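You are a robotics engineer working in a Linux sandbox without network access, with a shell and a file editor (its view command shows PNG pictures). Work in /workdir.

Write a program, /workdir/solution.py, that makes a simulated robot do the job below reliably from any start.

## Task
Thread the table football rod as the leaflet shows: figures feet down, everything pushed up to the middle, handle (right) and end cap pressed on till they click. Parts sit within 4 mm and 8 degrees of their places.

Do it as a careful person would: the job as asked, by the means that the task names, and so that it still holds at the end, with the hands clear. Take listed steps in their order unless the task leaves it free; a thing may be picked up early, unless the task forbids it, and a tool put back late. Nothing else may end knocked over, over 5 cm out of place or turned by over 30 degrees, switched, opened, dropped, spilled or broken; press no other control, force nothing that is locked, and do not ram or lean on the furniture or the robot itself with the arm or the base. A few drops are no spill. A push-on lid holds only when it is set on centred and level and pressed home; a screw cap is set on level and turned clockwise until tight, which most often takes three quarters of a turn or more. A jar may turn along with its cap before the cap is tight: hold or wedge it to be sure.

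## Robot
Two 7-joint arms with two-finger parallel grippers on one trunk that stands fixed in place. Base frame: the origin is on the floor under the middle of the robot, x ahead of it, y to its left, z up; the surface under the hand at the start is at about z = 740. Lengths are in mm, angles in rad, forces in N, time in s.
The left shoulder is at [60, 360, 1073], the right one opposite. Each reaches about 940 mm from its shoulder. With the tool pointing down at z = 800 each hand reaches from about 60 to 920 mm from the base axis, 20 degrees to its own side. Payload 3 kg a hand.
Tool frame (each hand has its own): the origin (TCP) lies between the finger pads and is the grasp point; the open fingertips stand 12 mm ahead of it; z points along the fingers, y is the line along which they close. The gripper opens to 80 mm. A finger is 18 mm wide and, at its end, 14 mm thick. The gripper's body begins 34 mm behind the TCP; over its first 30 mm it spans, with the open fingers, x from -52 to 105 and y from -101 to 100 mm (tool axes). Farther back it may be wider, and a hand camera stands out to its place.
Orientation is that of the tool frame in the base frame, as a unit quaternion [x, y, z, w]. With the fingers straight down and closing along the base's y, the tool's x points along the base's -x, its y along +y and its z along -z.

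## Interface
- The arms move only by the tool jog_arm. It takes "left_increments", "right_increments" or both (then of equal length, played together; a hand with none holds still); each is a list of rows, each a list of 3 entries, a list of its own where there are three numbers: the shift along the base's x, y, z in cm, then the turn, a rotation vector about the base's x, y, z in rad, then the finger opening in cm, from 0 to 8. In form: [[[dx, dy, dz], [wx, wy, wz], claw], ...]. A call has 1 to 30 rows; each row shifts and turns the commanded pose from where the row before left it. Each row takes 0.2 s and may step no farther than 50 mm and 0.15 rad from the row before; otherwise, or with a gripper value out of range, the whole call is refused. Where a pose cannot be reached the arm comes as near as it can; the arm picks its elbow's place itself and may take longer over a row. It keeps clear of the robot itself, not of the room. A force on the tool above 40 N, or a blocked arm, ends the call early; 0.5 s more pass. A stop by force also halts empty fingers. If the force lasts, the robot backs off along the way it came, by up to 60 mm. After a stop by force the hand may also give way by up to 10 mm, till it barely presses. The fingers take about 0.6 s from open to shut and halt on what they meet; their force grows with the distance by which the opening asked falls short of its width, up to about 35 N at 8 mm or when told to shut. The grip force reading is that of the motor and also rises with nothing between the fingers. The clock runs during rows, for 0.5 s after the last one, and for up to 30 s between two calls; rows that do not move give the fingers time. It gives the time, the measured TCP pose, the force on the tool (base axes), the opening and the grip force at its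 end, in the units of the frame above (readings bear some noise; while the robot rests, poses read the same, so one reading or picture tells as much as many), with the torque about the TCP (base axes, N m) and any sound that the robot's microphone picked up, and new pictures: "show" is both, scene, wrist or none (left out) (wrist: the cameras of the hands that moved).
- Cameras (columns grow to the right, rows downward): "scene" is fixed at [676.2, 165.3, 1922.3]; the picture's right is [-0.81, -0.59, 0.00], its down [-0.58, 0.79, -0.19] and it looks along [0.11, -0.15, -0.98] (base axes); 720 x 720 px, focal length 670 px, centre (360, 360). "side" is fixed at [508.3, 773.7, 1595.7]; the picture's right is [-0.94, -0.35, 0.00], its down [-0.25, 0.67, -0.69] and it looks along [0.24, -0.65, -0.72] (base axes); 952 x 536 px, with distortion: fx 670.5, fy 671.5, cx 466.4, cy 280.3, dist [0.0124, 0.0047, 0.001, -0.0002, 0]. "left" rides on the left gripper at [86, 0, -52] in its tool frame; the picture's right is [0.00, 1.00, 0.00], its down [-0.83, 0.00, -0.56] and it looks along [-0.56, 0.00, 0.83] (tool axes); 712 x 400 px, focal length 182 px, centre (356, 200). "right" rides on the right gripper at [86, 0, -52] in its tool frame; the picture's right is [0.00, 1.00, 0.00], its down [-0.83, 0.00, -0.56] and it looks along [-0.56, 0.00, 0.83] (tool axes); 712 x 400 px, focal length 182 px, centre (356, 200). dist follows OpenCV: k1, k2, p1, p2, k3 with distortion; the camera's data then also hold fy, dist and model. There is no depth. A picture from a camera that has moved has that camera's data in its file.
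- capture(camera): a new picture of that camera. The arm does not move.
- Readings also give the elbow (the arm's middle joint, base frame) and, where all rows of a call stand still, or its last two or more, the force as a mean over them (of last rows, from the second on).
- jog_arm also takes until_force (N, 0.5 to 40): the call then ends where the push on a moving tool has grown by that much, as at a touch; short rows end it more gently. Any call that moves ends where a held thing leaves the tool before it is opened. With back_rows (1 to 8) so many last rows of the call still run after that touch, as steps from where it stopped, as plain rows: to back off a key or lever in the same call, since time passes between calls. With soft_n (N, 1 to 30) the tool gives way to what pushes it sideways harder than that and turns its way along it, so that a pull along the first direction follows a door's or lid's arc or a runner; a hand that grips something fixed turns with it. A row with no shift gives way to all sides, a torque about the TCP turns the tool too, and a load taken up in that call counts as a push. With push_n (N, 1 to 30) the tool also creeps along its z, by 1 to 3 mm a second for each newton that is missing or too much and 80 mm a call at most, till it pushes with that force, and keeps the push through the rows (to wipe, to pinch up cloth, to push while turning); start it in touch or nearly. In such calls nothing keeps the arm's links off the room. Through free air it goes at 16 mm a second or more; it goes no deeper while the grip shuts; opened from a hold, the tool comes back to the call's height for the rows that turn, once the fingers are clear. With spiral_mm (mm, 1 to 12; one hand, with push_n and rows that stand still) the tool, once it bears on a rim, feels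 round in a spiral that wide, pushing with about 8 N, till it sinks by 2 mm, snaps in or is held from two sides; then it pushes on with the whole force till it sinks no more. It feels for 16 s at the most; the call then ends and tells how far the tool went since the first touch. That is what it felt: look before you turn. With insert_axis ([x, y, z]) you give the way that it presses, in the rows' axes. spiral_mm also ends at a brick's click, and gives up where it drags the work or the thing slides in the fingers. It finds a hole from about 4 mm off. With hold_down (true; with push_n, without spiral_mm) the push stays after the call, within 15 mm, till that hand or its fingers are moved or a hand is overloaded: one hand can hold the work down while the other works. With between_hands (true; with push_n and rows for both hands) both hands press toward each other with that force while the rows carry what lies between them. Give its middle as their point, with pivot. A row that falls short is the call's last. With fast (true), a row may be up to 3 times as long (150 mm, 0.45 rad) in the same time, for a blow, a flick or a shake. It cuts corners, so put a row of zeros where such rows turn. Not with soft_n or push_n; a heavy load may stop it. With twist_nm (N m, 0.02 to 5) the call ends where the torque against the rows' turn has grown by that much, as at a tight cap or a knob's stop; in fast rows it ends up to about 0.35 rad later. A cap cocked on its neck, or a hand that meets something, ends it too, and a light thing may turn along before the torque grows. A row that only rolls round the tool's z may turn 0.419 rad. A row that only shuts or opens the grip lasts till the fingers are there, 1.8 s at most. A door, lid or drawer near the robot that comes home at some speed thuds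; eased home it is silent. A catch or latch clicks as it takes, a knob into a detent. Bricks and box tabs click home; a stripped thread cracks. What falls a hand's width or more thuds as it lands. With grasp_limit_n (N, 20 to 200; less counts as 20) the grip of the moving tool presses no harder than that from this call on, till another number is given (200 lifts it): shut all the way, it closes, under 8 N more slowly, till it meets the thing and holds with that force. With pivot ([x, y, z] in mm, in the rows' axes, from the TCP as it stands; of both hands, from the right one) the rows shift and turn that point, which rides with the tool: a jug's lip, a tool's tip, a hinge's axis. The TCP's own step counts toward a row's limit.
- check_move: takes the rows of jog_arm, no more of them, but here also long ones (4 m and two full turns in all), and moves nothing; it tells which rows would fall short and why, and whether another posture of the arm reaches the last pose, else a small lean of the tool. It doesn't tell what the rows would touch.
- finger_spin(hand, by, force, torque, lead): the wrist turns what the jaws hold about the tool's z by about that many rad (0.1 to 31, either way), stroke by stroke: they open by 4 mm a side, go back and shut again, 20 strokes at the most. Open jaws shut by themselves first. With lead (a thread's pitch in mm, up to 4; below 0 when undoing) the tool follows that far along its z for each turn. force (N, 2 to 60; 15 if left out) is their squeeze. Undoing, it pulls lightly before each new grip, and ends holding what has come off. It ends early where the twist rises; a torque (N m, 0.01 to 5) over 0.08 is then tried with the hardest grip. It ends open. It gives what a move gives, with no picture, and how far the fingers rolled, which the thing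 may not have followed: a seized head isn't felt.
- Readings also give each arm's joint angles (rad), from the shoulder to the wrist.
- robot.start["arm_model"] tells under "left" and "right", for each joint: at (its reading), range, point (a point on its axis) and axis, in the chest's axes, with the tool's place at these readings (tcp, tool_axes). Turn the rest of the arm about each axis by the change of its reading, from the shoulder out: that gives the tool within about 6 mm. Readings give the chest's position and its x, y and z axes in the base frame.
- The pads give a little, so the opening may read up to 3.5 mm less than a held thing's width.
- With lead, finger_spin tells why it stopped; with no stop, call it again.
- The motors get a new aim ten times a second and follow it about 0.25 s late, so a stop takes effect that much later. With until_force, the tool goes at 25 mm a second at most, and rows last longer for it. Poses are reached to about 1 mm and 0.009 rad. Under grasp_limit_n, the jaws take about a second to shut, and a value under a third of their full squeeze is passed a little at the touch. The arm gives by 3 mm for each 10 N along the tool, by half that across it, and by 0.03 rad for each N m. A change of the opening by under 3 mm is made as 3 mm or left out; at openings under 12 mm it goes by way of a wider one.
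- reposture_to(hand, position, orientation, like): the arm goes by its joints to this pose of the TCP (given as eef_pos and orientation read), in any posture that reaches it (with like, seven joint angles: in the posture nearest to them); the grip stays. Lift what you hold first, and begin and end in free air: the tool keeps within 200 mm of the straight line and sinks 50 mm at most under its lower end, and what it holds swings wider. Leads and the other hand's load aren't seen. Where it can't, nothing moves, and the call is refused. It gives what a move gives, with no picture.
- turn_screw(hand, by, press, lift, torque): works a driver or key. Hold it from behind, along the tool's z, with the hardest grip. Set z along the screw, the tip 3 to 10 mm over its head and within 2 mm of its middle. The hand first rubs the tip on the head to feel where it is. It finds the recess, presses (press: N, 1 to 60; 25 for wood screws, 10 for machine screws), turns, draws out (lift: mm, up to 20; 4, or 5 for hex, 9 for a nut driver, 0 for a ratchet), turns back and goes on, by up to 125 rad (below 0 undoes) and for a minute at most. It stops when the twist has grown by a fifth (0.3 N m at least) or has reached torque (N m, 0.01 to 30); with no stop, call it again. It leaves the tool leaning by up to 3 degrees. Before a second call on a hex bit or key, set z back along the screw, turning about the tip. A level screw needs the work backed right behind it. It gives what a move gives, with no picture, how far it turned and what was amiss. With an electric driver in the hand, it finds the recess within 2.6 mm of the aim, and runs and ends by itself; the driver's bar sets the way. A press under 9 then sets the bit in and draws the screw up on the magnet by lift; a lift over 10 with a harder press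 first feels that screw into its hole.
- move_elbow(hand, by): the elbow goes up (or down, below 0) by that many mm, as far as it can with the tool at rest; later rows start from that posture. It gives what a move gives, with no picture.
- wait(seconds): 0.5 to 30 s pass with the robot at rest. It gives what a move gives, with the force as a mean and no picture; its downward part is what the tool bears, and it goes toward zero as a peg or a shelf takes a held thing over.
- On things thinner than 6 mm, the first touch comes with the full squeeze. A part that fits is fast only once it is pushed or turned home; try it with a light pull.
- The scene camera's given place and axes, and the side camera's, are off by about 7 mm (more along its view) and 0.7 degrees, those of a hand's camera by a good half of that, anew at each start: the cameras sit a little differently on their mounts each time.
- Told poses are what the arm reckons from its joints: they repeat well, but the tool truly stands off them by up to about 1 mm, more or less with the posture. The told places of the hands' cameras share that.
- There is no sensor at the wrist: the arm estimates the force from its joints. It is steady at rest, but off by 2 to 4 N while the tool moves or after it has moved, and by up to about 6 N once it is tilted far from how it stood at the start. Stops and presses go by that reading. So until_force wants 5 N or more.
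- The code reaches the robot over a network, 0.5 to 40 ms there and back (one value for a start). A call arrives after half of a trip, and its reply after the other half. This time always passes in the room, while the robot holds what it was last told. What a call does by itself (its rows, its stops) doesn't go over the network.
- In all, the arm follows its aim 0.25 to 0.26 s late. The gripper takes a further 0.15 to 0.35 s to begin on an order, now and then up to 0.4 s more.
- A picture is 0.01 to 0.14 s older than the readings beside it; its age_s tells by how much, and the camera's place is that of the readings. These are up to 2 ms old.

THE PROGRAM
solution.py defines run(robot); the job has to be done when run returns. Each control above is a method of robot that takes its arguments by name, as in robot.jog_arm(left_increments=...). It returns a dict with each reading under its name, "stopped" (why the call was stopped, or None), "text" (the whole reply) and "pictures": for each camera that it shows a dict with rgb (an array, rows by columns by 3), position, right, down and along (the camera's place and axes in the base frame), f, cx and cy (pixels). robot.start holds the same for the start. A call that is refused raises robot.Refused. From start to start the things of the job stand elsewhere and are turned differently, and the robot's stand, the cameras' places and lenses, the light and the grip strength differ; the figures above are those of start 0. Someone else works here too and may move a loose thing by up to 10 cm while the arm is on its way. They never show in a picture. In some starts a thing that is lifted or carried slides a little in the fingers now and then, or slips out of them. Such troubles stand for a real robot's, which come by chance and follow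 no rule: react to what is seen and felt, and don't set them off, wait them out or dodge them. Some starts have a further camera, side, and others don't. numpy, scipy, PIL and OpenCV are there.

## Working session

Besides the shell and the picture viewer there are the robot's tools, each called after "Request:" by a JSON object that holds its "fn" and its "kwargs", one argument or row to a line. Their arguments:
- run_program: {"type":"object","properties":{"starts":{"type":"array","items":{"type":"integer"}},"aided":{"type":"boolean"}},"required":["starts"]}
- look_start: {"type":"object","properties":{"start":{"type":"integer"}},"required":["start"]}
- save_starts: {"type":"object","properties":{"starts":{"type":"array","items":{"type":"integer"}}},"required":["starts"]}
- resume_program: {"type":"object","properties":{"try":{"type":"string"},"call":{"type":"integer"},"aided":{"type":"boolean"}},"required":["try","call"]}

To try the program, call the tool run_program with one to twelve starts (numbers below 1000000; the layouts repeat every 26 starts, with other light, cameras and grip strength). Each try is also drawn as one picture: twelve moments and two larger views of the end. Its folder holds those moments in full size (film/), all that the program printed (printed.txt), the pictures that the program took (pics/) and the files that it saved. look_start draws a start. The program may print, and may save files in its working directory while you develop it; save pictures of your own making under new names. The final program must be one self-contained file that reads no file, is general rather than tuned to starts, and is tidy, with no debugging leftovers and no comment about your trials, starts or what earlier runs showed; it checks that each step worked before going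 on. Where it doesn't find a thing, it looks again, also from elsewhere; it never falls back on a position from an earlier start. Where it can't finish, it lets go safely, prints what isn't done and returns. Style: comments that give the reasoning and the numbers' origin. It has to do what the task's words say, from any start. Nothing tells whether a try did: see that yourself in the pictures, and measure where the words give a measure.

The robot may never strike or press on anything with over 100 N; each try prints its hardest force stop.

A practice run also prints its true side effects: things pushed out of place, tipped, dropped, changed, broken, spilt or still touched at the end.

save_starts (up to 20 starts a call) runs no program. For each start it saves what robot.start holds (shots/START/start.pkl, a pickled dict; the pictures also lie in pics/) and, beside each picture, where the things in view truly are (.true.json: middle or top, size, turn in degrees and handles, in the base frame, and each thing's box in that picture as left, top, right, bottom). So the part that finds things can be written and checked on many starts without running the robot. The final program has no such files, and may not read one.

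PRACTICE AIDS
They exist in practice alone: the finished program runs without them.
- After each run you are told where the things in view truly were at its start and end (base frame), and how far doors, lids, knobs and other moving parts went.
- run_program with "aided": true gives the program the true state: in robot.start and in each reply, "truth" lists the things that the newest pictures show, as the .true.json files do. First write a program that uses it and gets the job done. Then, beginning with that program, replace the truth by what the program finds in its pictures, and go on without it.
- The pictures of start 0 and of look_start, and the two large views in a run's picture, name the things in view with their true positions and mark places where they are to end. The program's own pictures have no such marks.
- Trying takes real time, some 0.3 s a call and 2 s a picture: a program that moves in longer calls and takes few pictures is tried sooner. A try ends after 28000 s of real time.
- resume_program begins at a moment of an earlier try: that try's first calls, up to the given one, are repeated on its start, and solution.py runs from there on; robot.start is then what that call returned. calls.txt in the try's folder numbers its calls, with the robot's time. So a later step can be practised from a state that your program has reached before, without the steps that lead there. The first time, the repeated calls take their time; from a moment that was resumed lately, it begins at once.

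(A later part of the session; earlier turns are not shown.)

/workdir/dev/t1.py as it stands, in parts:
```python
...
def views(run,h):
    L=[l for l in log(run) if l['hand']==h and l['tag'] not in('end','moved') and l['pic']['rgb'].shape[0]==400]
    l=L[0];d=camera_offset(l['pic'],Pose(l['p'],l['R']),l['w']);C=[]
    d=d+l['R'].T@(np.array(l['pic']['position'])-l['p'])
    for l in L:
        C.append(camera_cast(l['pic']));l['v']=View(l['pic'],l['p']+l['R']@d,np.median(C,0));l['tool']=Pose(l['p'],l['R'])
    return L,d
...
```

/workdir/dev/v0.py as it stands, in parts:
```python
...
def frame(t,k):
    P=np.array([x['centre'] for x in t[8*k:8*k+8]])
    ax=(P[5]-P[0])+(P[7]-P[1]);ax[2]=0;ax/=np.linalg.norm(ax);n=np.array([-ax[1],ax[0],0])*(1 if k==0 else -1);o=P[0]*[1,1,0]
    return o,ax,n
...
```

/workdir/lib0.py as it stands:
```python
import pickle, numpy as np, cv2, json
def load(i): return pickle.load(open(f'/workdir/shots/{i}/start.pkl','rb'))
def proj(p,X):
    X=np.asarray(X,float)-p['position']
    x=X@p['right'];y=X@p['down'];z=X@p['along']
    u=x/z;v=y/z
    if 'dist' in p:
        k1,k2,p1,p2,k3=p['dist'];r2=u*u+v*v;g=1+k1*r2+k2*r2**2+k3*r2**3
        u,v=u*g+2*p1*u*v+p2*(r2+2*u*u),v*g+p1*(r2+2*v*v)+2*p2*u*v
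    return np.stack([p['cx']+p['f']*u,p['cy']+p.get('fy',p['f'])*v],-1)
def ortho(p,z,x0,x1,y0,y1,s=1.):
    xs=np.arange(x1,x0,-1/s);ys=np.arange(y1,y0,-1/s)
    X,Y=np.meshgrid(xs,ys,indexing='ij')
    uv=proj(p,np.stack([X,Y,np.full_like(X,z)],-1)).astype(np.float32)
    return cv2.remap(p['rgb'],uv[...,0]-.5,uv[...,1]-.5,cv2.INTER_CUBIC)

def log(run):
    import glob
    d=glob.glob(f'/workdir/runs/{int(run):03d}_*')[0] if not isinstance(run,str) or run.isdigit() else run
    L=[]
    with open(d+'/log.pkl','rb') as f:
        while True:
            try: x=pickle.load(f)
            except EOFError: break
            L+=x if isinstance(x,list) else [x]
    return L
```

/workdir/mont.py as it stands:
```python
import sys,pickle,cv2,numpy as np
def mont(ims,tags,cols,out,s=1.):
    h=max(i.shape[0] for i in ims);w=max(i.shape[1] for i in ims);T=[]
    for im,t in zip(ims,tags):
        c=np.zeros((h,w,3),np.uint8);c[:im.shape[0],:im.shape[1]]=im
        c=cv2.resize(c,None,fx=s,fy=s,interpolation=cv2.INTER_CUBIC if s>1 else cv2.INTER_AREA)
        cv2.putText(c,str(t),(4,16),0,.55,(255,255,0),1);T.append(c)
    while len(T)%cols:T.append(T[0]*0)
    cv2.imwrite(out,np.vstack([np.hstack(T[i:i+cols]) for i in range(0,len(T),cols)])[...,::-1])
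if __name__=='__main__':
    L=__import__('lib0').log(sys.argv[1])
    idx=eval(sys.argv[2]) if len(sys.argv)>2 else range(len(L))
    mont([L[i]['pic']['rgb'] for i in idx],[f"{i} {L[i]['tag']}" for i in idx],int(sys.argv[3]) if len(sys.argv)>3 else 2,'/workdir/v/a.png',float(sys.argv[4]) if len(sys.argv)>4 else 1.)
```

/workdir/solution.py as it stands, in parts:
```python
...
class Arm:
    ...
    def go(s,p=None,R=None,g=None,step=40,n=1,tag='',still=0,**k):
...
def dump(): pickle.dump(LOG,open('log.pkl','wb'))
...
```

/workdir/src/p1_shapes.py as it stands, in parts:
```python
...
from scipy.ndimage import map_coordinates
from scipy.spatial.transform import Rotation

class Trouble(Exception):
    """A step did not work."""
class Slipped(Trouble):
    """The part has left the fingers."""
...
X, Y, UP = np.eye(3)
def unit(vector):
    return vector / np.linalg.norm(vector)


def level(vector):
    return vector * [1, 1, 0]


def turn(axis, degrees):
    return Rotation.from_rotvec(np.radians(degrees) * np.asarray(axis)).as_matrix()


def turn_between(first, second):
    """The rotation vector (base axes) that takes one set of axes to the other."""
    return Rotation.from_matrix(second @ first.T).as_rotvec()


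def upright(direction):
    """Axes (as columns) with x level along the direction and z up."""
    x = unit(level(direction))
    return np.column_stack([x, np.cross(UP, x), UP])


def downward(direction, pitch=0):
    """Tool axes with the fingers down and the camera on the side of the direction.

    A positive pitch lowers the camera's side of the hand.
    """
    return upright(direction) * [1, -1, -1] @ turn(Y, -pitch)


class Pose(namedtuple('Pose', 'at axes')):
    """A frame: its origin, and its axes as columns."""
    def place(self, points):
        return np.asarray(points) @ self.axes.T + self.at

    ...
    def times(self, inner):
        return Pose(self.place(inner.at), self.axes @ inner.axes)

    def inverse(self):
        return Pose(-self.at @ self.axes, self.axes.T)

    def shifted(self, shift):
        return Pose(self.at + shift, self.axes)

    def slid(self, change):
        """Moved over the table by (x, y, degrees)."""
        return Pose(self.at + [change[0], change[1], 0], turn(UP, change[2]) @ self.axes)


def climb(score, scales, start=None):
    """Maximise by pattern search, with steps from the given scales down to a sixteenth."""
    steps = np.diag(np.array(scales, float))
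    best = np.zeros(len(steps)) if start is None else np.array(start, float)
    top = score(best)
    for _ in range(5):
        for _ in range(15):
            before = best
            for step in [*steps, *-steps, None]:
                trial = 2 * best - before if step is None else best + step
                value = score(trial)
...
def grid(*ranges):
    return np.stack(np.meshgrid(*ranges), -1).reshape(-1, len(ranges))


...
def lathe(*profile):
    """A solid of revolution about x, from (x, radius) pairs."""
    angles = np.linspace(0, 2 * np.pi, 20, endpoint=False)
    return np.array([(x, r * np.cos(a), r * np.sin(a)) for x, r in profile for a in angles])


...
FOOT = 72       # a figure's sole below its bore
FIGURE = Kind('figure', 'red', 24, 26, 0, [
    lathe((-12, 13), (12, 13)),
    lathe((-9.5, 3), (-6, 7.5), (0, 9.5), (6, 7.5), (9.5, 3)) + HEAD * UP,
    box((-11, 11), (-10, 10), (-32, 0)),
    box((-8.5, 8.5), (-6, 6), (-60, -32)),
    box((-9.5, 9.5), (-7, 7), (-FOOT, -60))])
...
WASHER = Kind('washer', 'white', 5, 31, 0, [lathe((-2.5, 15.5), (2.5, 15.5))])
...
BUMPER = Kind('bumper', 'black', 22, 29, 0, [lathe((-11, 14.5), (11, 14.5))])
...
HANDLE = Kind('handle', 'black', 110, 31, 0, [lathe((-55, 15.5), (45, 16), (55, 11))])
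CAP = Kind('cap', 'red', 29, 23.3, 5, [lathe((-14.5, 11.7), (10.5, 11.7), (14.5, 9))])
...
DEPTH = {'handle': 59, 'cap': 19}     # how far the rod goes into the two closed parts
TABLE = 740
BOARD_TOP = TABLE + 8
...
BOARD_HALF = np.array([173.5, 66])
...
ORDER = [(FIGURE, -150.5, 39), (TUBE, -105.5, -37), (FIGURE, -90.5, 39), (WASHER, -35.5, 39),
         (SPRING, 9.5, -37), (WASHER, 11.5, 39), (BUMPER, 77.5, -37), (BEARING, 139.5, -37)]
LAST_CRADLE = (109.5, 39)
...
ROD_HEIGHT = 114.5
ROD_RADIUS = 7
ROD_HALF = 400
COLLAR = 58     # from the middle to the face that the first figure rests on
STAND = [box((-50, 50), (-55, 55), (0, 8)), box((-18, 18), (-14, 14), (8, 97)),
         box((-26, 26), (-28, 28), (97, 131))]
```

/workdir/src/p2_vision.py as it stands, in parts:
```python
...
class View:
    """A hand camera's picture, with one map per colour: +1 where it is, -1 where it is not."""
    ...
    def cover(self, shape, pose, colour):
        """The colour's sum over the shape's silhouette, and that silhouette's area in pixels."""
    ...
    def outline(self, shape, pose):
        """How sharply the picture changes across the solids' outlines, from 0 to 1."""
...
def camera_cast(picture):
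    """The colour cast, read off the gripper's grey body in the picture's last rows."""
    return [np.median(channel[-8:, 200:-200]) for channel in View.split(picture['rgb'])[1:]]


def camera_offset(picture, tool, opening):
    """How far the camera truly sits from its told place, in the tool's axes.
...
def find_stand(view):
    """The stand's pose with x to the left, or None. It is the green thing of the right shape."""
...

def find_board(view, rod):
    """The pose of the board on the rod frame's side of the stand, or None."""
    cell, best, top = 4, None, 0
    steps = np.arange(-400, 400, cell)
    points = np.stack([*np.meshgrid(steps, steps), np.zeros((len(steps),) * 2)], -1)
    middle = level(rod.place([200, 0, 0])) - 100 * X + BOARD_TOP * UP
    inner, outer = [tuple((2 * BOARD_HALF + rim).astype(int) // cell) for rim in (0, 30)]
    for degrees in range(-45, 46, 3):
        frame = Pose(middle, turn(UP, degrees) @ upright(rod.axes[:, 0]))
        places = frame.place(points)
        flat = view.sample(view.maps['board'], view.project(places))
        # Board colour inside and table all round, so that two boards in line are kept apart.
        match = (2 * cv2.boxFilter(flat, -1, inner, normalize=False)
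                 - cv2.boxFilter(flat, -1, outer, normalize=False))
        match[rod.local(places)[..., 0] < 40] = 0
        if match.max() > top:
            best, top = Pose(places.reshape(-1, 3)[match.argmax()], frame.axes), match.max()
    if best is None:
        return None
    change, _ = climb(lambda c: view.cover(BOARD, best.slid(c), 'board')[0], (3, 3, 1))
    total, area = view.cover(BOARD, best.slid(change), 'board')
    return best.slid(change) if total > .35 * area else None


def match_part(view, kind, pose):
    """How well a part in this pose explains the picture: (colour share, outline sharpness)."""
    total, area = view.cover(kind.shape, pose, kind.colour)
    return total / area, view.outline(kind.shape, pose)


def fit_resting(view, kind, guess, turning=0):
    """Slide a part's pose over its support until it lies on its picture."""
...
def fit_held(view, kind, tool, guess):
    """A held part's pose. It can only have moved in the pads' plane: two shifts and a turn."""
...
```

Request:
{"fn": "run_program", "kwargs": {
  "starts": [103]
}}

```text
start 103: the program ran to its end; ended at 38 s after 28 calls; force stops 0; side effects: none; picture: runs/017_start103/film.png
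truly, at the start (base frame, mm): football figure middle [731.0, 22.0, 800.0], turned -72.0 degrees; spacer tube middle [672.0, -44.0, 759.0], turned -72.0 degrees; football figure middle [749.0, -35.0, 800.0], turned -72.0 degrees; nylon washer middle [766.0, -87.0, 763.0], turned -72.0 degrees; buffer spring middle [708.0, -153.0, 758.0], turned -72.0 degrees; nylon washer middle [781.0, -131.0, 763.0], turned -72.0 degrees; rubber bumper middle [730.0, -218.0, 762.0], turned -72.0 degrees; rod bearing middle [749.0, -277.0, 765.0], turned -72.0 degrees; football figure middle [780.0, 221.0, 800.0], turned -91.0 degrees; spacer tube middle [704.0, 267.0, 759.0], turned -91.0 degrees; football figure middle [780.0, 281.0, 800.0], turned -91.0 degrees; nylon washer middle [781.0, 336.0, 763.0], turned -91.0 degrees; buffer spring middle [706.0, 382.0, 758.0], turned -91.0 degrees; nylon washer middle [782.0, 383.0, 763.0], turned -91.0 degrees; rubber bumper middle [707.0, 450.0, 762.0], turned -91.0 degrees; rod bearing middle [708.0, 512.0, 765.0], turned -91.0 degrees
truly, at the end (base frame, mm): football figure middle [731.0, 22.0, 800.0], turned -72.0 degrees; spacer tube middle [672.0, -44.0, 759.0], turned -72.0 degrees; football figure middle [749.0, -35.0, 800.0], turned -72.0 degrees; nylon washer middle [766.0, -87.0, 763.0], turned -72.0 degrees; buffer spring middle [708.0, -153.0, 758.0], turned -72.0 degrees; nylon washer middle [781.0, -131.0, 763.0], turned -72.0 degrees; rubber bumper middle [730.0, -218.0, 762.0], turned -72.0 degrees; rod bearing middle [749.0, -277.0, 765.0], turned -72.0 degrees; football figure middle [780.0, 221.0, 800.0], turned -91.0 degrees; spacer tube middle [704.0, 267.0, 759.0], turned -91.0 degrees; football figure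 middle [780.0, 281.0, 800.0], turned -91.0 degrees; nylon washer middle [781.0, 336.0, 763.0], turned -91.0 degrees; buffer spring middle [706.0, 382.0, 758.0], turned -91.0 degrees; nylon washer middle [782.0, 383.0, 763.0], turned -91.0 degrees; rubber bumper middle [707.0, 450.0, 762.0], turned -91.0 degrees; rod bearing middle [708.0, 512.0, 765.0], turned -91.0 degrees
{'stopped': None, 'text': 'taken', 'taken': ''}
{'stopped': None, 'text': 'every row is in reach', 'every row is in reach': ''}
{'stopped': None, 'text': 'right hand would fall short: row 2 (row 2: the arm is stretched; short by 57.0 mm and 0.0 rad; no clear posture reaches the last pose from here; it does with the tool turned by [0.0, -0.524, 0.0] rad about the base axes)', 'right hand would fall short': 'row 2 (row 2: the arm is stretched; short by 57.0 mm and 0.0 rad; no clear posture reaches the last pose from here; it does with the tool turned by [0.0, -0.524, 0.0] rad about the base axes)'}
{'stopped': None, 'text': 'every row is in reach', 'every row is in reach': ''}
{'stopped': None, 'text': 'every row is in reach', 'every row is in reach': ''}
{'stopped': None, 'text': 'right hand would fall short: row 1 (row 1: joint 7 at its end (1 is at the shoulder); short by 61.0 mm and 0.733 rad; another posture of the arm reaches the last pose)', 'right hand would fall short': 'row 1 (row 1: joint 7 at its end (1 is at the shoulder); short by 61.0 mm and 0.733 rad; another posture of the arm reaches the last pose)'}
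{'stopped': None, 'text': 'every row is in reach', 'every row is in reach': ''}
down t=9.9 c=[ 824. -300.  858.] p=[ 823.6 -299.9  857.1] f=[-0.3  0.6  1.2] tq=[-26.   1.  -2.] w=50.0 gf=0.1 []
grip t=13.0 c=[ 824. -300.  858.] p=[ 820.2 -300.   857.3] f=[-10.   -1.6   2.6] tq=[-5. 37.  7.] w=13.9 gf=20.4 []
open t=15.0 c=[ 820.2 -300.   857.3] p=[ 820.2 -300.   857.4] f=[0.3 0.2 0.6] tq=[-10.  24.  -2.] w=49.6 gf=0.2 []
down t=19.7 c=[ 818. -300.  858.] p=[ 821.4 -299.7  858.5] f=[0.1 0.5 0.7] tq=[-12.  14. -15.] w=49.6 gf=0.0 []
grip t=22.6 c=[ 818. -300.  858.] p=[ 820.3 -299.6  858.5] f=[-3.2  0.1  1.9] tq=[-8. 46.  5.] w=13.9 gf=19.6 []
open t=24.1 c=[ 820.3 -299.6  858.5] p=[ 821.3 -299.5  858.6] f=[0.4 1.8 0.3] tq=[-40.  27. -25.] w=49.6 gf=0.0 []
```

```bash
cd /workdir; python3 mont.py 17 '[0,1,2,3]' 2 1.2
```

```text
(no output)
```

View /workdir/v/a.png

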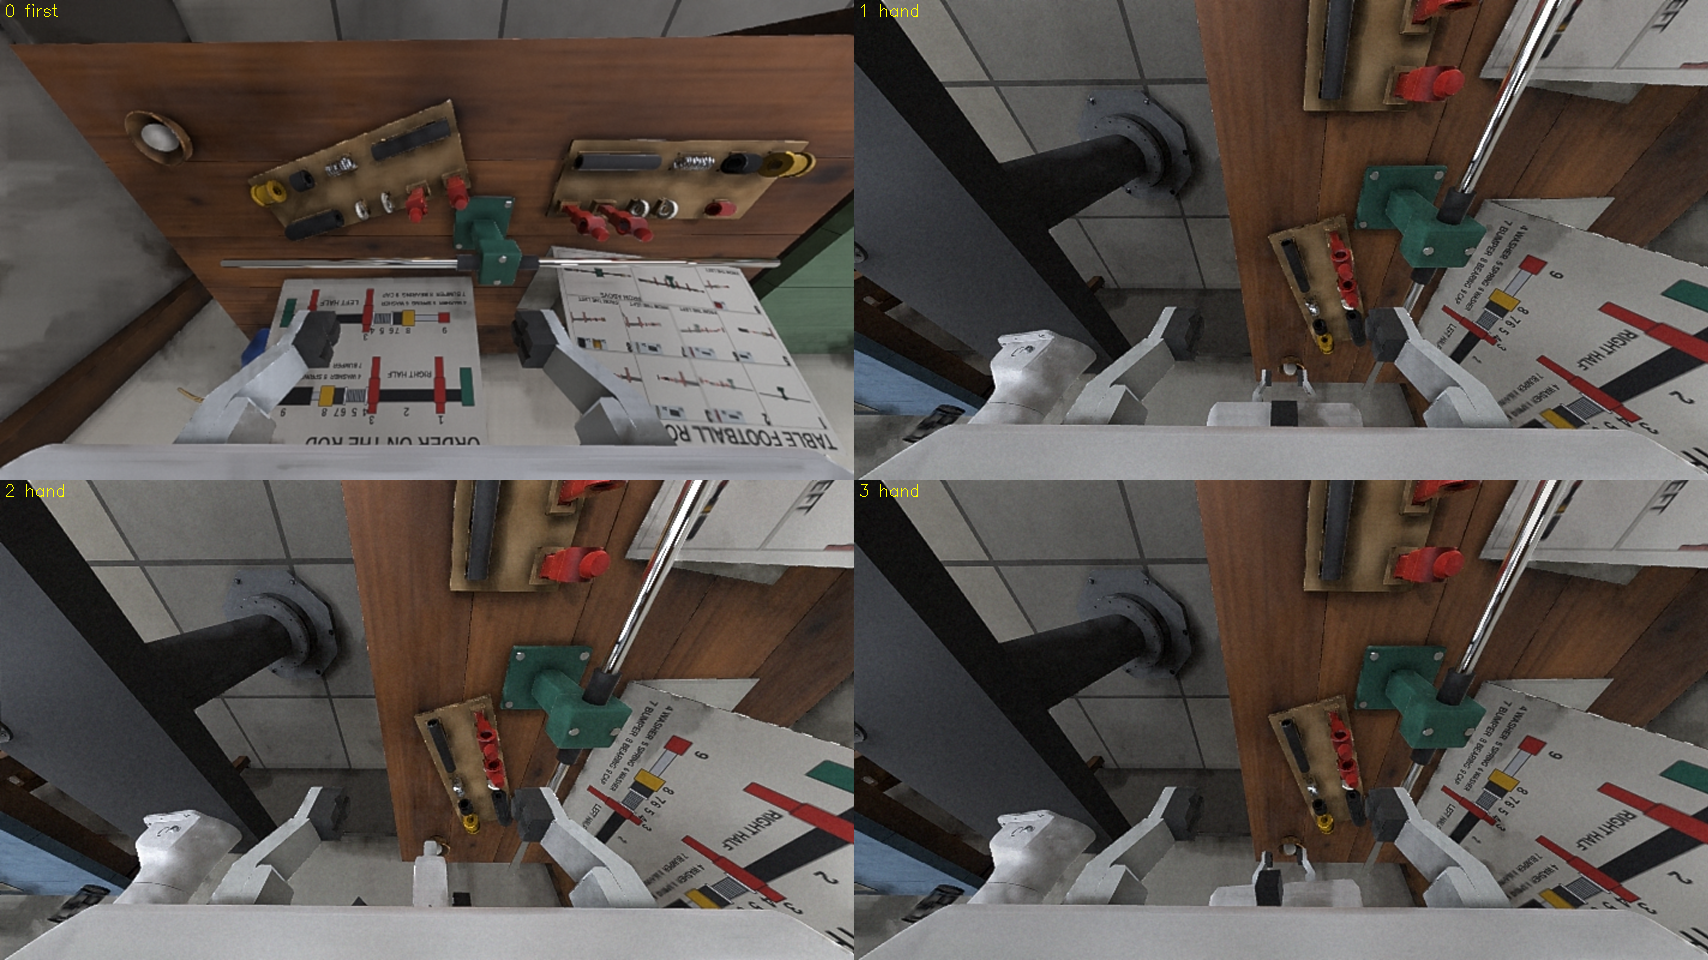

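```bash
cd /workdir/src; python3 - <<'E'
s=open('p1_shapes.py').read()
s=s.replace("from scipy.spatial.transform import Rotation","from scipy.spatial import ConvexHull\nfrom scipy.spatial.transform import Rotation")
s=s.replace('''        return Pose(self.at + [change[0], change[1], 0], turn(UP, change[2]) @ self.axes)
''','''        return Pose(self.at + [change[0], change[1], 0], turn(UP, change[2]) @ self.axes)

    def towards(self, other, share):
        swing = Rotation.from_rotvec(share * turn_between(self.axes, other.axes)).as_matrix()
        return Pose(self.at + share * (other.at - self.at), swing @ self.axes)

    def at_height(self, height):
        return Pose(level(self.at) + height * UP, self.axes)

    def back(self, distance):
        """A tool drawn back along its fingers."""
        return self.shifted(-distance * self.axes[:, 2])
''')
s=s.replace('''STAND = [box''','''HALF_ROD = [lathe((COLLAR, ROD_RADIUS), (ROD_HALF, ROD_RADIUS))]
STAND = [box''')
open('p1_shapes.py','w').write(s)
s=open('p2_vision.py').read()
s=s.replace('''def find_board(view, rod):''','''def find_rod(view, stand):
    """The rod's frame with x to the left, or None: a sharp, shiny line through the stand's head."""
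    shape = HALF_ROD + [-HALF_ROD[0]]
    guess = stand.shifted(ROD_HEIGHT * UP)

    def score(change):
        pose = guess.slid([change[0], 0, change[1]])
        total, area = view.cover(shape, pose, 'steel')
        return view.outline(shape, pose) + .2 * total / area

    start = max(grid((-6., 0, 6), np.arange(-25, 25, .7)), key=score)
    change, top = climb(score, (2, .3), start)
    return guess.slid([change[0], 0, change[1]]) if top > .4 else None


def find_board(view, rod):''')
open('p2_vision.py','w').write(s)
E
cat > p3_hand.py <<'E'

# ---------------------------------------------------------------- moving

TIPS = 12.4     # fingertips ahead of the TCP
PAD = 9         # half a finger's width


def hand_boxes(opening):
    """The hand as boxes (low corner, high corner) in the tool's frame.

    All but the fingers are 5 mm larger than they are, since they must never touch anything.
    """
    gap = opening / 2
    boxes = [((-31, -105, -125), (31, 105, -29)),       # body
             ((-57, -27, -100), (110, 27, -29)),        # camera and its counterpart
             ((-60, -60, -260), (60, 60, -125))]        # wrist
    for side in -1, 1:
        for thick, front, rear in (14, TIPS, -8), (26, -8, -34):
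            ys = sorted([side * gap, side * (gap + thick)])
            boxes.append(((-PAD, ys[0], rear), (PAD, ys[1], front)))
    return boxes


class Hand:
    """One arm with its gripper and camera."""

    def __init__(self, robot, side):
        self.robot, self.side = robot, side
        self.casts = [camera_cast(robot.start['pictures'][side])]
        self.offset = np.zeros(3)
        self.clicked = False
        self.read(robot.start)
        self.aim, self.opening = self.pose, self.width      # what the arm was last told

    def read(self, reply):
        axes = Rotation.from_quat(reply[self.side + '_orientation']).as_matrix()
        self.pose = Pose(np.array(reply[self.side + '_eef_pos']), axes)
        self.force = np.array(reply[self.side + '_contact_force'])
        self.width = reply[self.side + '_gripper_width']
        self.clicked |= any(word in str(reply.get('heard')) for word in ('snap', 'click'))

    def row(self, start, end, parts=1):
        return [list((end.at - start.at) / 10 / parts), list(turn_between(start.axes, end.axes) / parts),
                float(np.clip(self.opening / 10, 0, 8))]

    def send(self, rows, **options):
        reply = self.robot.jog_arm(**{self.side + '_increments': rows}, **options)
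        self.read(reply)
        return reply['stopped']

    def move(self, goal, step=40, rest=0, **options):
        """Go straight to the pose, step mm a row. True if until_force ended the move."""
        while True:
            start = self.aim
            shift = goal.at - start.at
            count = max(np.linalg.norm(shift) / step,
                        np.linalg.norm(turn_between(start.axes, goal.axes)) / .13, 1)
            count = int(np.ceil(count))
            rows = min(count, 26)
            end = start.towards(goal, rows / count)
            last = rows == count
            stopped = self.send([self.row(start, end, rows)] * rows + [self.row(end, end)] * rest * last,
                                **options)
            if not stopped:
                self.aim = end
                if last:
                    return False
            elif 'as much as was asked' in stopped:
                # The arm's aim is then on the line, as far on as the tool got.
                self.aim = start.towards(goal, (self.pose.at - start.at) @ shift / max(shift @ shift, 1e-6))
                return True
            else:
                self.aim = self.pose
                raise (Slipped if 'left the tool' in stopped else Trouble)(stopped)

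    def touch(self, goal, force, step=4):
        """Go towards the pose until something stays in the way. True if something did.

        The force estimate jumps now and then, so a stop counts when a second try gets no farther.
        """
        last = None
        while self.move(goal, step, until_force=force):
            if last is not None and np.linalg.norm(self.pose.at - last) < 1:
                return True
            last = self.pose.at
        return False

    def grip(self, opening, **options):
        self.opening = opening
        self.move(self.aim, rest=2, **options)

    def settle(self):
        """At rest in free air: count further moves from where the tool really is."""
        self.aim = self.pose

    def relax(self):
        """In contact: aim at where the tool really is, so that it stops pushing."""
        self.move(self.pose, step=5)

    def reaches(self, *poses):
        poses = [self.aim, *poses]
        rows = [self.row(start, end) for start, end in zip(poses, poses[1:])]
        try:
            reply = self.robot.check_move(**{self.side + '_increments': rows})
        except self.robot.Refused:
            return False
        return 'short' not in reply['text']

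    def look(self, calibrate=False):
        picture = self.robot.capture(camera=self.side)['pictures'][self.side]
        if calibrate:
            self.offset = camera_offset(picture, self.pose, self.width)
        self.casts.append(camera_cast(picture))
        position = np.array(picture['position']) + self.pose.axes @ self.offset
        return View(picture, position, np.median(self.casts, axis=0))


# ---------------------------------------------------------------- what is where

def cloud(shape):
    """Points about 6 mm apart that fill the shape."""
    points = []
    for solid in shape:
        inner = grid(*[np.linspace(low, high, 2 * int((high - low) / 12) + 3)
                       for low, high in zip(solid.min(0), solid.max(0))])
        faces = ConvexHull(solid).equations
        points += [solid, inner[(inner @ faces[:, :3].T + faces[:, 3] < .3).all(1)]]
    return np.vstack(points)


def clearance(tool, boxes, points):
    """The least distance from boxes that ride on the tool to the points or to the table."""
    lows, highs = np.array(boxes, float).transpose(1, 0, 2)
    up = tool.axes[2]
    least = tool.at[2] + np.minimum(lows * up, highs * up).sum(1).min() - TABLE
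    local = tool.local(points)
    local = local[((local > lows.min(0) - 30) & (local < highs.max(0) + 30)).all(1)][:, None]
    if len(local):
        gaps = np.maximum(np.maximum(lows - local, local - highs), 0)
        least = min(least, np.sqrt((gaps ** 2).sum(2).min()))
    return least


class Part:
    def __init__(self, kind, cradle, seat):
        self.kind = kind
        self.cradle = cradle        # its pose on the board
        self.seat = seat            # distance of its inner face from the rod's middle when home
        self.state = 'cradle'       # then 'loose', 'held', 'rod' or 'home'
        self.pose = None
        self.cloud = cloud(kind.shape)


class Room:
    """All that the hands have to keep clear of."""

    def __init__(self):
        self.stand = self.rod = None
        self.halves = []
        self.rod_cloud = cloud([lathe((-ROD_HALF, ROD_RADIUS), (ROD_HALF, ROD_RADIUS)),
                                lathe((-COLLAR, 11), (COLLAR, 11))])
        self.stand_cloud = cloud(STAND)
        self.board_cloud = grid(*[np.linspace(-half, half, int(half / 4)) for half in BOARD_HALF], [0])

    def obstacles(self, without=None):
        points = [np.zeros((0, 3))]
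        if self.rod:
            points += [self.rod.place(self.rod_cloud), self.stand.place(self.stand_cloud)]
        for half in self.halves:
            if half.board:
                points.append(half.board.place(self.board_cloud))
            points += [part.pose.place(part.cloud) for part in half.parts
                       if part.pose and part.state != 'held' and part is not without]
        return np.vstack(points)

E
cat > p4_job.py <<'E'

# ---------------------------------------------------------------- the job

WIDE = downward(-X)     # the camera on the robot's side of the hand sees the table's whole width
HOVER = 62              # from this far above its grip a part is seen well ahead of the fingers
GAP = 15                # between a carried part and the rod's tip
FLIP = np.diag([1., -1, -1])


class Half:
    """One hand, with its board and its half of the rod. Outward is +1 on the left, -1 on the right."""

    def __init__(self, robot, room, side, outward, last):
        self.hand, self.room, self.outward = Hand(robot, side), room, outward
        self.rod = None         # at the rod's middle, x along this half
        self.board = self.board_home = None
        self.held = self.in_hand = None     # the part in the fingers, and its pose in the tool's frame
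        self.parts, seat = [], COLLAR
        for kind, along, across in ORDER + [(last, *LAST_CRADLE)]:
            height = FOOT if kind is FIGURE else kind.width / 2
            cradle = Pose(np.array([along, -outward * across, height]), np.eye(3))
            self.parts.append(Part(kind, cradle, ROD_HALF - DEPTH[kind.name] if kind is last else seat))
            seat += kind.length
        room.halves.append(self)

    # ------------------------------------------------------------ getting about

    def boxes(self, opening=None, kind=None, in_hand=None):
        """The hand with its load; by default as it is now."""
        if opening is None:
            opening = max(self.hand.opening, self.hand.width)
            kind, in_hand = self.held and self.held.kind, self.in_hand
        solids = [in_hand.place(solid) for solid in kind.shape] if kind else []
        return hand_boxes(opening) + [(solid.min(0), solid.max(0)) for solid in solids]

    def route(self, goal):
        """The lowest way to the pose that keeps clear: up, along and across the rod, down."""
        start, boxes, points = self.hand.aim, self.boxes(), self.room.obstacles()
        margin = min(8, clearance(start, boxes, points) - 1, clearance(goal, boxes, points) - 1)
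        # The wrist cannot pass the place where the camera faces away from the robot.
        far_round = np.linalg.norm(turn_between(start.axes, goal.axes)) > 1.75

        def free(first, second):
            steps = (np.linalg.norm(second.at - first.at) / 8
                     + np.linalg.norm(turn_between(first.axes, second.axes)) / .06)
            return all(clearance(first.towards(second, share), boxes, points) > max(margin, 0)
                       for share in np.linspace(0, 1, int(steps) + 2))

        lowest = max(start.at[2], goal.at[2])
        for height in [lowest, *[h for h in TABLE + np.arange(130, 330, 20) if h > lowest + 5]]:
            first, last = start.at_height(height), goal.at_height(height)
            middle = first.towards(last, .5)
            corner = Pose(np.array([min(first.at[0], last.at[0]),
                                    (first if first.at[0] > last.at[0] else last).at[1], height]),
                          (first if first.at[0] > last.at[0] else last).axes)
            for via in ([Pose(middle.at, WIDE)],) if far_round else ([], [corner]):
                way = [start, first, *via, last, goal]
                way = [pose for pose, before in zip(way[1:], way)
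                       if not np.allclose(pose.at, before.at) or not np.allclose(pose.axes, before.axes)]
                if all(map(free, [start, *way], way)):
                    return way or [goal]
        raise Trouble('there is no free way')

    def travel(self, goal, opening=None):
        if opening is not None:
            self.hand.opening = opening
        way = self.route(goal)
        for pose in way:
            self.hand.move(pose, step=30 if self.held else 40, rest=pose is way[-1])
        if np.linalg.norm(self.hand.pose.at - goal.at) > 12:
            self.hand.settle()
            raise Trouble('the arm did not get there')
        self.hand.settle()

    def park(self):
        self.travel(Pose(np.array([450, self.outward * 420, TABLE + 310]), WIDE))

    def overview(self, x, y, height, calibrate=False):
        self.travel(Pose(np.array([x, y, TABLE + height]), WIDE), 80)
        return self.hand.look(calibrate)

    # ------------------------------------------------------------ the rod

    def survey_room(self):
        """Find the stand, the rod and both boards from high over the table."""
        room = self.room
        for x, y in (700, 0), (720, 120), (680, -120), (740, -40), (640, 60):
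            view = self.overview(x, y, 310, calibrate=True)
            stand = find_stand(view)
            rod = stand and find_rod(view, stand)
            if rod:
                room.rod, room.stand = rod, rod.at_height(TABLE)
                for half in room.halves:
                    half.rod = Pose(rod.at, upright(half.outward * rod.axes[:, 0]))
                    half.set_board(find_board(view, half.rod))
                return
        raise Trouble('the rod was not found')

    def over_rod(self, distance, height=0):
        return Pose(self.rod.place([distance, 0, height]), self.rod.axes @ FLIP)

    def feel_rod(self):
        """Measure this half of the rod by touch, which also takes out this arm's own errors."""
        hand, points = self.hand, []
        for distance in 240, 375:
            self.travel(self.over_rod(distance, 55), 50)
            if hand.touch(self.over_rod(distance, 0), 8):
                raise Trouble('something lies on the rod')
            hand.grip(0, grasp_limit_n=20)      # the arm gives way until the rod is between the pads
            if abs(hand.width - 2 * ROD_RADIUS) > 2:
                raise Trouble('the rod is not where it was seen')
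            points.append(hand.pose.at)
            hand.relax()
            hand.grip(40)
            hand.move(hand.aim.back(45))
        along = upright(points[1] - points[0])
        self.rod = Pose(level(points[1]) - 375 * along[:, 0] + self.rod.at[2] * UP, along)

        hand.grip(0, grasp_limit_n=200)
        if not hand.touch(self.over_rod(375, 8), 5):
            raise Trouble('the top of the rod was not felt')
        self.rod = self.rod.at_height(hand.pose.at[2] - TIPS - ROD_RADIUS)
        hand.move(self.over_rod(375, 40))
        self.travel(self.over_rod(ROD_HALF + PAD + 25, -2))
        if not hand.touch(self.over_rod(ROD_HALF + PAD - 20, -2), 5):
            raise Trouble("the rod's tip was not felt")
        self.rod = self.rod.shifted((self.rod.local(hand.pose.at)[0] - PAD - ROD_HALF) * along[:, 0])
        hand.move(self.over_rod(ROD_HALF + PAD + 20, 20))

    # ------------------------------------------------------------ the board

    def set_board(self, board):
        if board:
            self.board = board
            for part in self.parts:
                if part.state == 'cradle':
                    part.pose = board.times(part.cradle)

    def survey_board(self, calibrate=False):
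        middle = self.board.at if self.board else self.rod.place([220, 0, 0]) - 140 * X
        for back, aside, height in (25, 0, 210), (0, 80, 260), (50, -80, 300):
            view = self.overview(middle[0] - back, middle[1] + aside, height, calibrate)
            board = find_board(view, self.rod)
            if board:
                self.set_board(board)
                self.board_home = self.board_home or board
                return view
        raise Trouble('the board was not found')

    def off_rod(self, point):
        """How far the point lies from the rod, on the robot's side."""
        return self.outward * self.rod.local(point)[1]

    def draw_board_out(self):
        """Draw the board from under the rod, until the hand fits between its parts and the rod.

        The hand is 105 mm wide to each side and a threaded part 17.5, so the far row of cradles
        must be 124 mm from the rod. The open fingertips press on the lane between the rows.
        """
        hand = self.hand
        for _ in range(4):
            board = self.board
            if all(self.off_rod(part.pose.at) > 124 for part in self.parts if part.state == 'cradle'):
                return
            to_robot = self.outward * self.rod.axes[:, 1]
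            goal = Pose(board.at + (LAST_CRADLE[1] + 138 - self.off_rod(board.at)) * to_robot, self.rod.axes)
            goal = goal.shifted(7 * unit(goal.at - board.at))   # the arm lags the pull by this much
            press = Pose(np.array([-10, 7 * self.outward, TIPS]), downward(self.outward * Y, 6))
            self.travel(board.times(press).shifted(30 * UP), 80)
            if not hand.touch(board.times(press).shifted(-8 * UP), 6):
                raise Trouble('the board was not felt')
            start, end = hand.aim, goal.times(press).at_height(hand.aim.at[2])
            rows = int(np.clip(max(np.linalg.norm(end.at - start.at) / 6,
                                   np.linalg.norm(turn_between(start.axes, end.axes)) / .025), 1, 26))
            hand.send([hand.row(start, start)] * 4 + [hand.row(start, end, rows)] * rows, push_n=24)
            hand.settle()
            hand.move(hand.aim.shifted(45 * UP), step=15, rest=2)
            hand.settle()
            self.set_board(goal)
            self.survey_board()
        raise Trouble('the board does not come out from under the rod')

    def put_board_back(self):
        """Push the empty board back to its place, with the open fingertips at its near edge."""
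        hand = self.hand
        for _ in range(4):
            self.survey_board()
            board, home = self.board, self.board_home
            if (np.linalg.norm(home.at - board.at) < 25
                    and np.linalg.norm(turn_between(board.axes, home.axes)) < np.radians(15)):
                return
            edge = Pose(np.array([0, self.outward * (BOARD_HALF[1] + PAD), TIPS - 5.5]),
                        downward(self.outward * Y))
            start, end = board.times(edge), board.towards(home, .93).times(edge)
            behind = start.shifted(10 * start.axes[:, 0])
            self.travel(behind.back(30), 80)
            if hand.touch(behind, 6):
                hand.move(hand.aim.back(1.5))
            for pose in start, end:
                if hand.touch(pose.at_height(hand.aim.at[2]), 15):
                    break
            hand.move(hand.aim.shifted(6 * hand.aim.axes[:, 0]).back(35))
        raise Trouble('the board is not back in its place')

    # ------------------------------------------------------------ a part's way to the rod

    def on_rod(self, kind, distance, roll=0):
        """The pose of a part on the rod with its inner face this far from the middle."""
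        return self.rod.times(Pose((distance + kind.length / 2) * X, turn(X, -self.outward * roll)))

    def usual_grip(self, part):
        """From above, camera outward, the fingertips 2.5 mm over the cradles' 4 mm rails."""
        point = part.pose.place(part.kind.hold * X)
        height = point[2] + 4 if part.kind is FIGURE else BOARD_TOP + 6.5 + TIPS
        return Pose(point, downward(part.pose.axes[:, 0])).at_height(height)

    def locate(self, part):
        """Look at the part from just above its grip. True if it lies where it was expected."""
        kind = part.kind
        self.travel(self.usual_grip(part).back(HOVER), kind.width + 16)
        view = self.hand.look()
        pose = fit_resting(view, kind, part.pose)
        colour, sharpness = match_part(view, kind, pose)
        self.note('locate', part, part.pose.local(pose.at), colour, sharpness)
        if np.linalg.norm(pose.at - part.pose.at) > 8 or sharpness < .42 or colour < (-.2 if kind is WASHER else .4):
            return False
        part.pose = pose
        return True

    def note(self, *what):
        pass

    def pick(self, part):
        hand, kind = self.hand, part.kind
        if not self.locate(part):
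            self.survey_board()
            self.draw_board_out()
            if not self.locate(part):
                raise Trouble(f'the {kind.name} was not found')
        tool = self.usual_grip(part)
        if hand.touch(tool, 8) and hand.pose.at[2] > tool.at[2] + 3:
            hand.move(tool.back(HOVER))
            raise Trouble(f'the fingers met something over the {kind.name}')
        self.close(kind)
        if not -5 < hand.width - kind.width < 1.5:
            hand.grip(kind.width + 16)
            hand.move(tool.back(HOVER))
            raise Trouble(f'the fingers missed the {kind.name}')
        # The pads have brought the part to their middle and into line with them.
        self.held, part.state = part, 'held'
        self.in_hand = Pose(hand.pose.local(part.pose.at) * [1, 0, 1], FLIP)
        hand.relax()
        hand.move(hand.aim.back(25), step=8)
        hand.move(hand.aim.back(HOVER - 25), step=20)

    def close(self, kind):
        # The full squeeze would flatten the rubber bumper's bore.
        self.hand.grip(0, grasp_limit_n=20 if kind is BUMPER else 200)

    def carrying(self, distance, roll):
        """The tool's pose that has the held part on the rod's axis at this distance."""
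        return self.on_rod(self.held.kind, distance, roll).times(self.in_hand.inverse())

    def choose_roll(self, part):
        """Near the rod's middle the arm is stretched, unless the hand leans towards the robot."""
        if part.kind is not FIGURE:
            for roll in 0, 20, 35:
                if self.hand.reaches(self.carrying(ROD_HALF, roll), self.carrying(part.seat - 30, roll)):
                    return roll
        return 0

    def check_load(self):
        """Look where the part sits in the fingers now."""
        hand, kind = self.hand, self.held.kind
        if hand.width < kind.width / 2:
            raise Slipped(f'the {kind.name} has left the fingers')
        before = hand.pose.times(self.in_hand)
        pose, change, sharpness = fit_held(hand.look(), kind, hand.pose, before)
        self.note('held', self.held, change, sharpness)
        return pose

    def thread(self, part, roll):
        """Bring the part on to the rod's tip, feeling round for the bore if it does not go."""
        hand, kind = self.hand, part.kind
        self.travel(self.carrying(ROD_HALF + GAP, roll))
        seen = self.check_load()
        inward = -self.rod.axes[:, 0]
        depth = min(20, DEPTH.get(kind.name, 30) - 10)
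        # The rod has to part the squeezed rubber, which takes more force.
        force = 25 if kind is BUMPER else 12
        lead = hand.pose.times(self.in_hand).place(-kind.length / 2 * X)
        sag = lead[2] - seen.place(-kind.length / 2 * X)[2]
        # The chamfers catch about 2.5 mm, and a part slides mostly up or down between the pads.
        first = [sag] if abs(sag) > 3 else []
        for lift, aside in [*[(z, 0) for z in first + [0, 3, -3, 6, -6, 9, 12]], (0, 3), (0, -3)]:
            shift = lift * UP + aside * self.rod.axes[:, 1]
            hand.move(self.carrying(ROD_HALF + 5, roll).shifted(shift), step=8)
            hand.touch(self.carrying(ROD_HALF - depth, roll).shifted(shift), force)
            got = (hand.pose.at - self.carrying(ROD_HALF, roll).at) @ inward
            self.note('thread', part, lift, aside, got)
            if got > 7:
                break
            hand.move(self.carrying(ROD_HALF + 5, roll).shifted(shift), step=8)
        else:
            raise Trouble(f'the {kind.name} does not go on the rod')
        # The rod now tells where the part sits in the fingers.
        hand.relax()
        part.state, part.pose = 'rod', self.on_rod(kind, ROD_HALF - got, roll)
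        self.in_hand = Pose(hand.pose.local(part.pose.at), self.in_hand.axes)

    def push_home(self, part, roll):
        """Slide the held part inward until it rests on the one before it."""
        hand, kind = self.hand, part.kind
        if kind is FIGURE:
            # The next part pushes it the last stretch, over which it swings into hanging plumb.
            # This also spares the arm the reach to the middle with the hand upright.
            distance = max(part.seat + 35, 200)
            hand.move(self.carrying(distance, roll), step=10)
        else:
            hand.move(self.carrying(part.seat + 10, roll), step=10)
            for force in 8, 16:
                hand.touch(self.carrying(part.seat - 6, roll), force)
                distance = self.rod.local(hand.pose.place(self.in_hand.at))[0] - kind.length / 2
                if distance < part.seat + 2.5:
                    break
            self.note('home', part, distance - part.seat)
        part.pose = self.on_rod(kind, distance)

    def press_on(self, part, roll):
        """Press the handle or cap on until it clicks.

        The arm gives 1.6 N a mm, so each 5 mm that its aim goes on adds 8 N.
        """
        hand = self.hand
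        hand.touch(self.carrying(part.seat, roll), 12)
        hand.clicked = False
        for beyond in range(0, 30, 5):
            hand.move(self.carrying(part.seat - beyond, roll), step=2.5, rest=1)
            self.note('press', part, beyond, self.rod.local(hand.pose.place(self.in_hand.at))[0] - part.kind.length / 2 - part.seat, hand.force, hand.clicked)
            if hand.clicked:
                part.pose = self.on_rod(part.kind, part.seat)
                return
        raise Trouble(f'the {part.kind.name} did not click')

    def let_go(self):
        hand, part = self.hand, self.held
        hand.relax()
        hand.grip(part.kind.width + 14)
        self.held = None
        hand.move(hand.aim.back(HOVER), step=25, rest=1)
        hand.settle()

    def see_on_rod(self, part, view):
        """Fit the part's place along the rod, and a figure's swing about it."""
        kind = part.kind
        distance = self.rod.local(part.pose.at)[0] - kind.length / 2
        area = view.cover(kind.shape, part.pose, kind.colour)[1]

        def score(change):
            pose = self.on_rod(kind, distance + change[0], change[1])
            return view.outline(kind.shape, pose) + .3 * view.cover(kind.shape, pose, kind.colour)[0] / area

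        change, top = climb(score, (1.5, 2 if kind is FIGURE else 0))
        self.note('seen', part, distance + change[0] - part.seat, change, top)
        return distance + change[0], change[1], top

    def fit(self, part):
        self.pick(part)
        roll = self.choose_roll(part)
        self.thread(part, roll)
        (self.press_on if part.kind.name in DEPTH else self.push_home)(part, roll)
        self.let_go()
        self.see_on_rod(part, self.hand.look())
        part.state = 'home'
        index = self.parts.index(part)
        for earlier in self.parts[:index]:
            earlier.pose = self.on_rod(earlier.kind, earlier.seat)

    def work(self):
        self.survey_board(calibrate=True)
        self.draw_board_out()
        self.feel_rod()
        for part in self.parts:
            self.fit(part)
        self.put_board_back()


def run(robot):
    room = Room()
    right, left = Half(robot, room, 'right', -1, HANDLE), Half(robot, room, 'left', 1, CAP)
    left.park()
    right.survey_room()
    for half in right, left:
        try:
            half.work()
        except Trouble as trouble:
            print(f'The {half.hand.side} half is not done: {trouble}.')
            half.hand.look()
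            if half.held:
                half.let_go()
            half.survey_board()
        half.park()
E
cat > dev.py <<'E'


# ======== development logging
import pickle, sys, traceback
np.set_printoptions(precision=1, suppress=True, linewidth=200)
_T = {'t': 0, 'n': 0, 'truth': None}
def _f(x):
    if isinstance(x, Part): return x.kind.name
    if isinstance(x, Pose): return f'{x.at} x{np.round(x.axes[:,0]*100).astype(int)} z{np.round(x.axes[:,2]*100).astype(int)}'
    if isinstance(x, (float, np.floating)): return f'{x:.2f}'
    return str(x)
def _out(*a):
    with open('notes.txt', 'a') as f: print(f"[{_T['n']} {_T['t']:.0f}]", *map(_f, a), file=f)
Half.note = lambda s, *w: _out(s.hand.side[0], *w)
_look = Hand.look
def _look2(s, calibrate=False):
    v = _look(s, calibrate)
    tag = sys._getframe(1).f_code.co_name
    if tag == 'overview': tag = sys._getframe(2).f_code.co_name
    _T['k'] = _T.get('k', -1) + 1
    with open('log.pkl', 'ab') as f:
        pickle.dump(dict(tag=tag, pic=_T['pic'], p=s.pose.at, R=s.pose.axes, w=s.width, hand=s.side, truth=_T['truth'], pos=v.position, cast=np.median(s.casts, axis=0), n=_T['n']), f)
    _out('  pic', _T['k'], tag)
    return v
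Hand.look = _look2
class _Spy:
    def __init__(s, r): s.r = r; s.start = r.start; s.Refused = r.Refused
    def __getattr__(s, name):
        def call(**k):
            o = getattr(s.r, name)(**k); _T['n'] += 1; _T['t'] = o.get('time', _T['t'])
            if name == 'capture': _T['pic'] = o['pictures'][k['camera']]; _T['truth'] = o.get('truth')
            st = o.get('stopped')
            if st and 'as much as was asked' not in st or 'heard' in o: _out('  !!', sys._getframe(3).f_code.co_name, st and st[:110], o.get('heard'))
            return o
        return call
def _wrap(name):
    f = getattr(Half, name)
    def g(s, *a, **k):
        try: r = f(s, *a, **k)
        except Trouble as e:
            _out('  TROUBLE in', name, repr(e)[:120]); raise
        _out(s.hand.side[0], name, 'rod', s.rod and s.rod.at, s.rod and np.degrees(np.arctan2(s.rod.axes[0,0], abs(s.rod.axes[1,0]))), 'board', s.board and s.board.at[:2], s.board and np.degrees(np.arctan2(s.board.axes[0,0], abs(s.board.axes[1,0]))))
        return r
    setattr(Half, name, g)
for _n in ('survey_room', 'survey_board', 'feel_rod'): _wrap(_n)
_run = run
def run(robot):
    _run(_Spy(robot))
E
cat > ../mk.sh <<'E'
cd /workdir/src; cat p1_*.py p2_*.py p3_*.py p4*.py > ../solution.py; [ "$1" = final ] || cat dev.py >> ../solution.py
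E
sh ../mk.sh; cd ../dev; python3 - <<'E'
from t1 import *
L,d=views('17','right');v=L[0]['v'];t=time.time();s=find_stand(v);print(s,v.cover(STAND,s,'green'));r=find_rod(v,s);print(r,v.outline(HALF_ROD+[-HALF_ROD[0]],r),v.cover(HALF_ROD+[-HALF_ROD[0]],r,'steel'),time.time()-t)
E
```

```text
Pose(at=array([822.5,  82.5, 740. ]), axes=array([[-0.1, -1. ,  0. ],
       [ 1. , -0.1,  0. ],
       [ 0. ,  0. ,  1. ]])) (np.float32(2025.5845), np.float32(3166.3147))
Pose(at=array([822. ,  82.5, 854.5]), axes=array([[-0., -1.,  0.],
       [ 1., -0.,  0.],
       [ 0.,  0.,  1.]])) 0.6037613069129543 (np.float32(2536.4832), np.float32(3319.8677)) 0.1976017951965332
```

Request:
{"fn": "run_program", "kwargs": {
  "starts": [200,201],
  "aided": true
}}

```text
start 200: the program ran to its end; ended at 706 s after 508 calls; force stops 0; side effects: none; picture: runs/018_start200/film.png
truly, at the start (base frame, mm): football figure middle [701.0, 25.0, 800.0], turned -92.0 degrees; spacer tube middle [623.0, -16.0, 759.0], turned -92.0 degrees; football figure middle [698.0, -35.0, 800.0], turned -92.0 degrees; nylon washer middle [696.0, -89.0, 763.0], turned -92.0 degrees; buffer spring middle [618.0, -131.0, 758.0], turned -92.0 degrees; nylon washer middle [694.0, -136.0, 763.0], turned -92.0 degrees; rubber bumper middle [616.0, -199.0, 762.0], turned -92.0 degrees; rod bearing middle [613.0, -261.0, 765.0], turned -92.0 degrees; football figure middle [692.0, 108.0, 800.0], turned -113.0 degrees; spacer tube middle [639.0, 179.0, 759.0], turned -113.0 degrees; football figure middle [715.0, 164.0, 800.0], turned -113.0 degrees; nylon washer middle [736.0, 214.0, 763.0], turned -113.0 degrees; buffer spring middle [684.0, 285.0, 758.0], turned -113.0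 degrees; nylon washer middle [755.0, 258.0, 763.0], turned -113.0 degrees; rubber bumper middle [710.0, 348.0, 762.0], turned -113.0 degrees; rod bearing middle [734.0, 405.0, 765.0], turned -113.0 degrees
truly, at the end (base frame, mm): football figure middle [820.0, 10.0, 834.0], turned -90.0 degrees; spacer tube middle [820.0, -60.0, 854.0], turned -90.0 degrees; football figure middle [821.0, -129.0, 835.0], turned -90.0 degrees; nylon washer middle [820.0, -144.0, 854.0], turned -90.0 degrees; buffer spring middle [820.0, -166.0, 854.0], turned -90.0 degrees; nylon washer middle [820.0, -189.0, 854.0], turned -90.0 degrees; rubber bumper middle [820.0, -202.0, 854.0], turned -90.0 degrees; rod bearing middle [820.0, -229.0, 854.0], turned -90.0 degrees; football figure middle [820.0, 150.0, 834.0], turned -90.0 degrees; spacer tube middle [820.0, 220.0, 854.0], turned -90.0 degrees; football figure middle [820.0, 290.0, 834.0], turned -90.0 degrees; nylon washer middle [820.0, 304.0, 854.0], turned -90.0 degrees; buffer spring middle [820.0, 327.0, 854.0], turned -90.0 degrees; nylon washer middle [820.0, 349.0, 854.0], turned -90.0 degrees; rubber bumper middle [820.0, 363.0, 854.0], turned -90.0 degrees; rod bearing middle [820.0, 389.0, 854.0], turned -90.0 degrees

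start 201: the program ran to its end; ended at 423 s after 301 calls; force stops 0; side effects: none; picture: runs/018_start201/film.png
truly, at the start (base frame, mm): football figure middle [708.0, -13.0, 800.0], turned -91.0 degrees; spacer tube middle [631.0, -56.0, 759.0], turned -91.0 degrees; football figure middle [706.0, -73.0, 800.0], turned -91.0 degrees; nylon washer middle [705.0, -128.0, 763.0], turned -91.0 degrees; buffer spring middle [628.0, -171.0, 758.0], turned -91.0 degrees; nylon washer middle [704.0, -175.0, 763.0], turned -91.0 degrees; rubber bumper middle [626.0, -239.0, 762.0], turned -91.0 degrees; rod bearing middle [625.0, -301.0, 765.0], turned -91.0 degrees; football figure middle [737.0, 208.0, 800.0], turned -101.0 degrees; spacer tube middle [671.0, 267.0, 759.0], turned -101.0 degrees; football figure middle [748.0, 267.0, 800.0], turned -101.0 degrees; nylon washer middle [759.0, 321.0, 763.0], turned -101.0 degrees; buffer spring middle [693.0, 380.0, 758.0], turned -101.0 degrees; nylon washer middle [768.0, 367.0, 763.0], turned -101.0 degrees; rubber bumper middle [707.0, 446.0, 762.0], turned -101.0 degrees; rod bearing middle [719.0, 507.0, 765.0], turned -101.0 degrees
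truly, at the end (base frame, mm): football figure middle [820.0, 10.0, 834.0], turned -90.0 degrees; spacer tube middle [820.0, -59.0, 854.0], turned -90.0 degrees; football figure middle [821.0, -129.0, 835.0], turned -90.0 degrees; nylon washer middle [820.0, -144.0, 854.0], turned -90.0 degrees; buffer spring middle [820.0, -166.0, 854.0], turned -90.0 degrees; nylon washer middle [820.0, -189.0, 854.0], turned -90.0 degrees; rubber bumper middle [820.0, -202.0, 854.0], turned -90.0 degrees; rod bearing middle [820.0, -228.0, 854.0], turned -90.0 degrees; football figure middle [676.0, 211.0, 800.0], turned -95.0 degrees; spacer tube middle [605.0, 262.0, 759.0], turned -95.0 degrees; football figure middle [682.0, 271.0, 800.0], turned -95.0 degrees; nylon washer middle [687.0, 326.0, 763.0], turned -95.0 degrees; buffer spring middle [614.0, 376.0, 758.0], turned -96.0 degrees; nylon washer middle [691.0, 373.0, 764.0], turned -95.0 degrees; rubber bumper middle [619.0, 445.0, 762.0], turned -95.0 degrees; rod bearing middle [624.0, 506.0, 766.0], turned -95.0 degrees
The left half is not done: the figure was not found.
```

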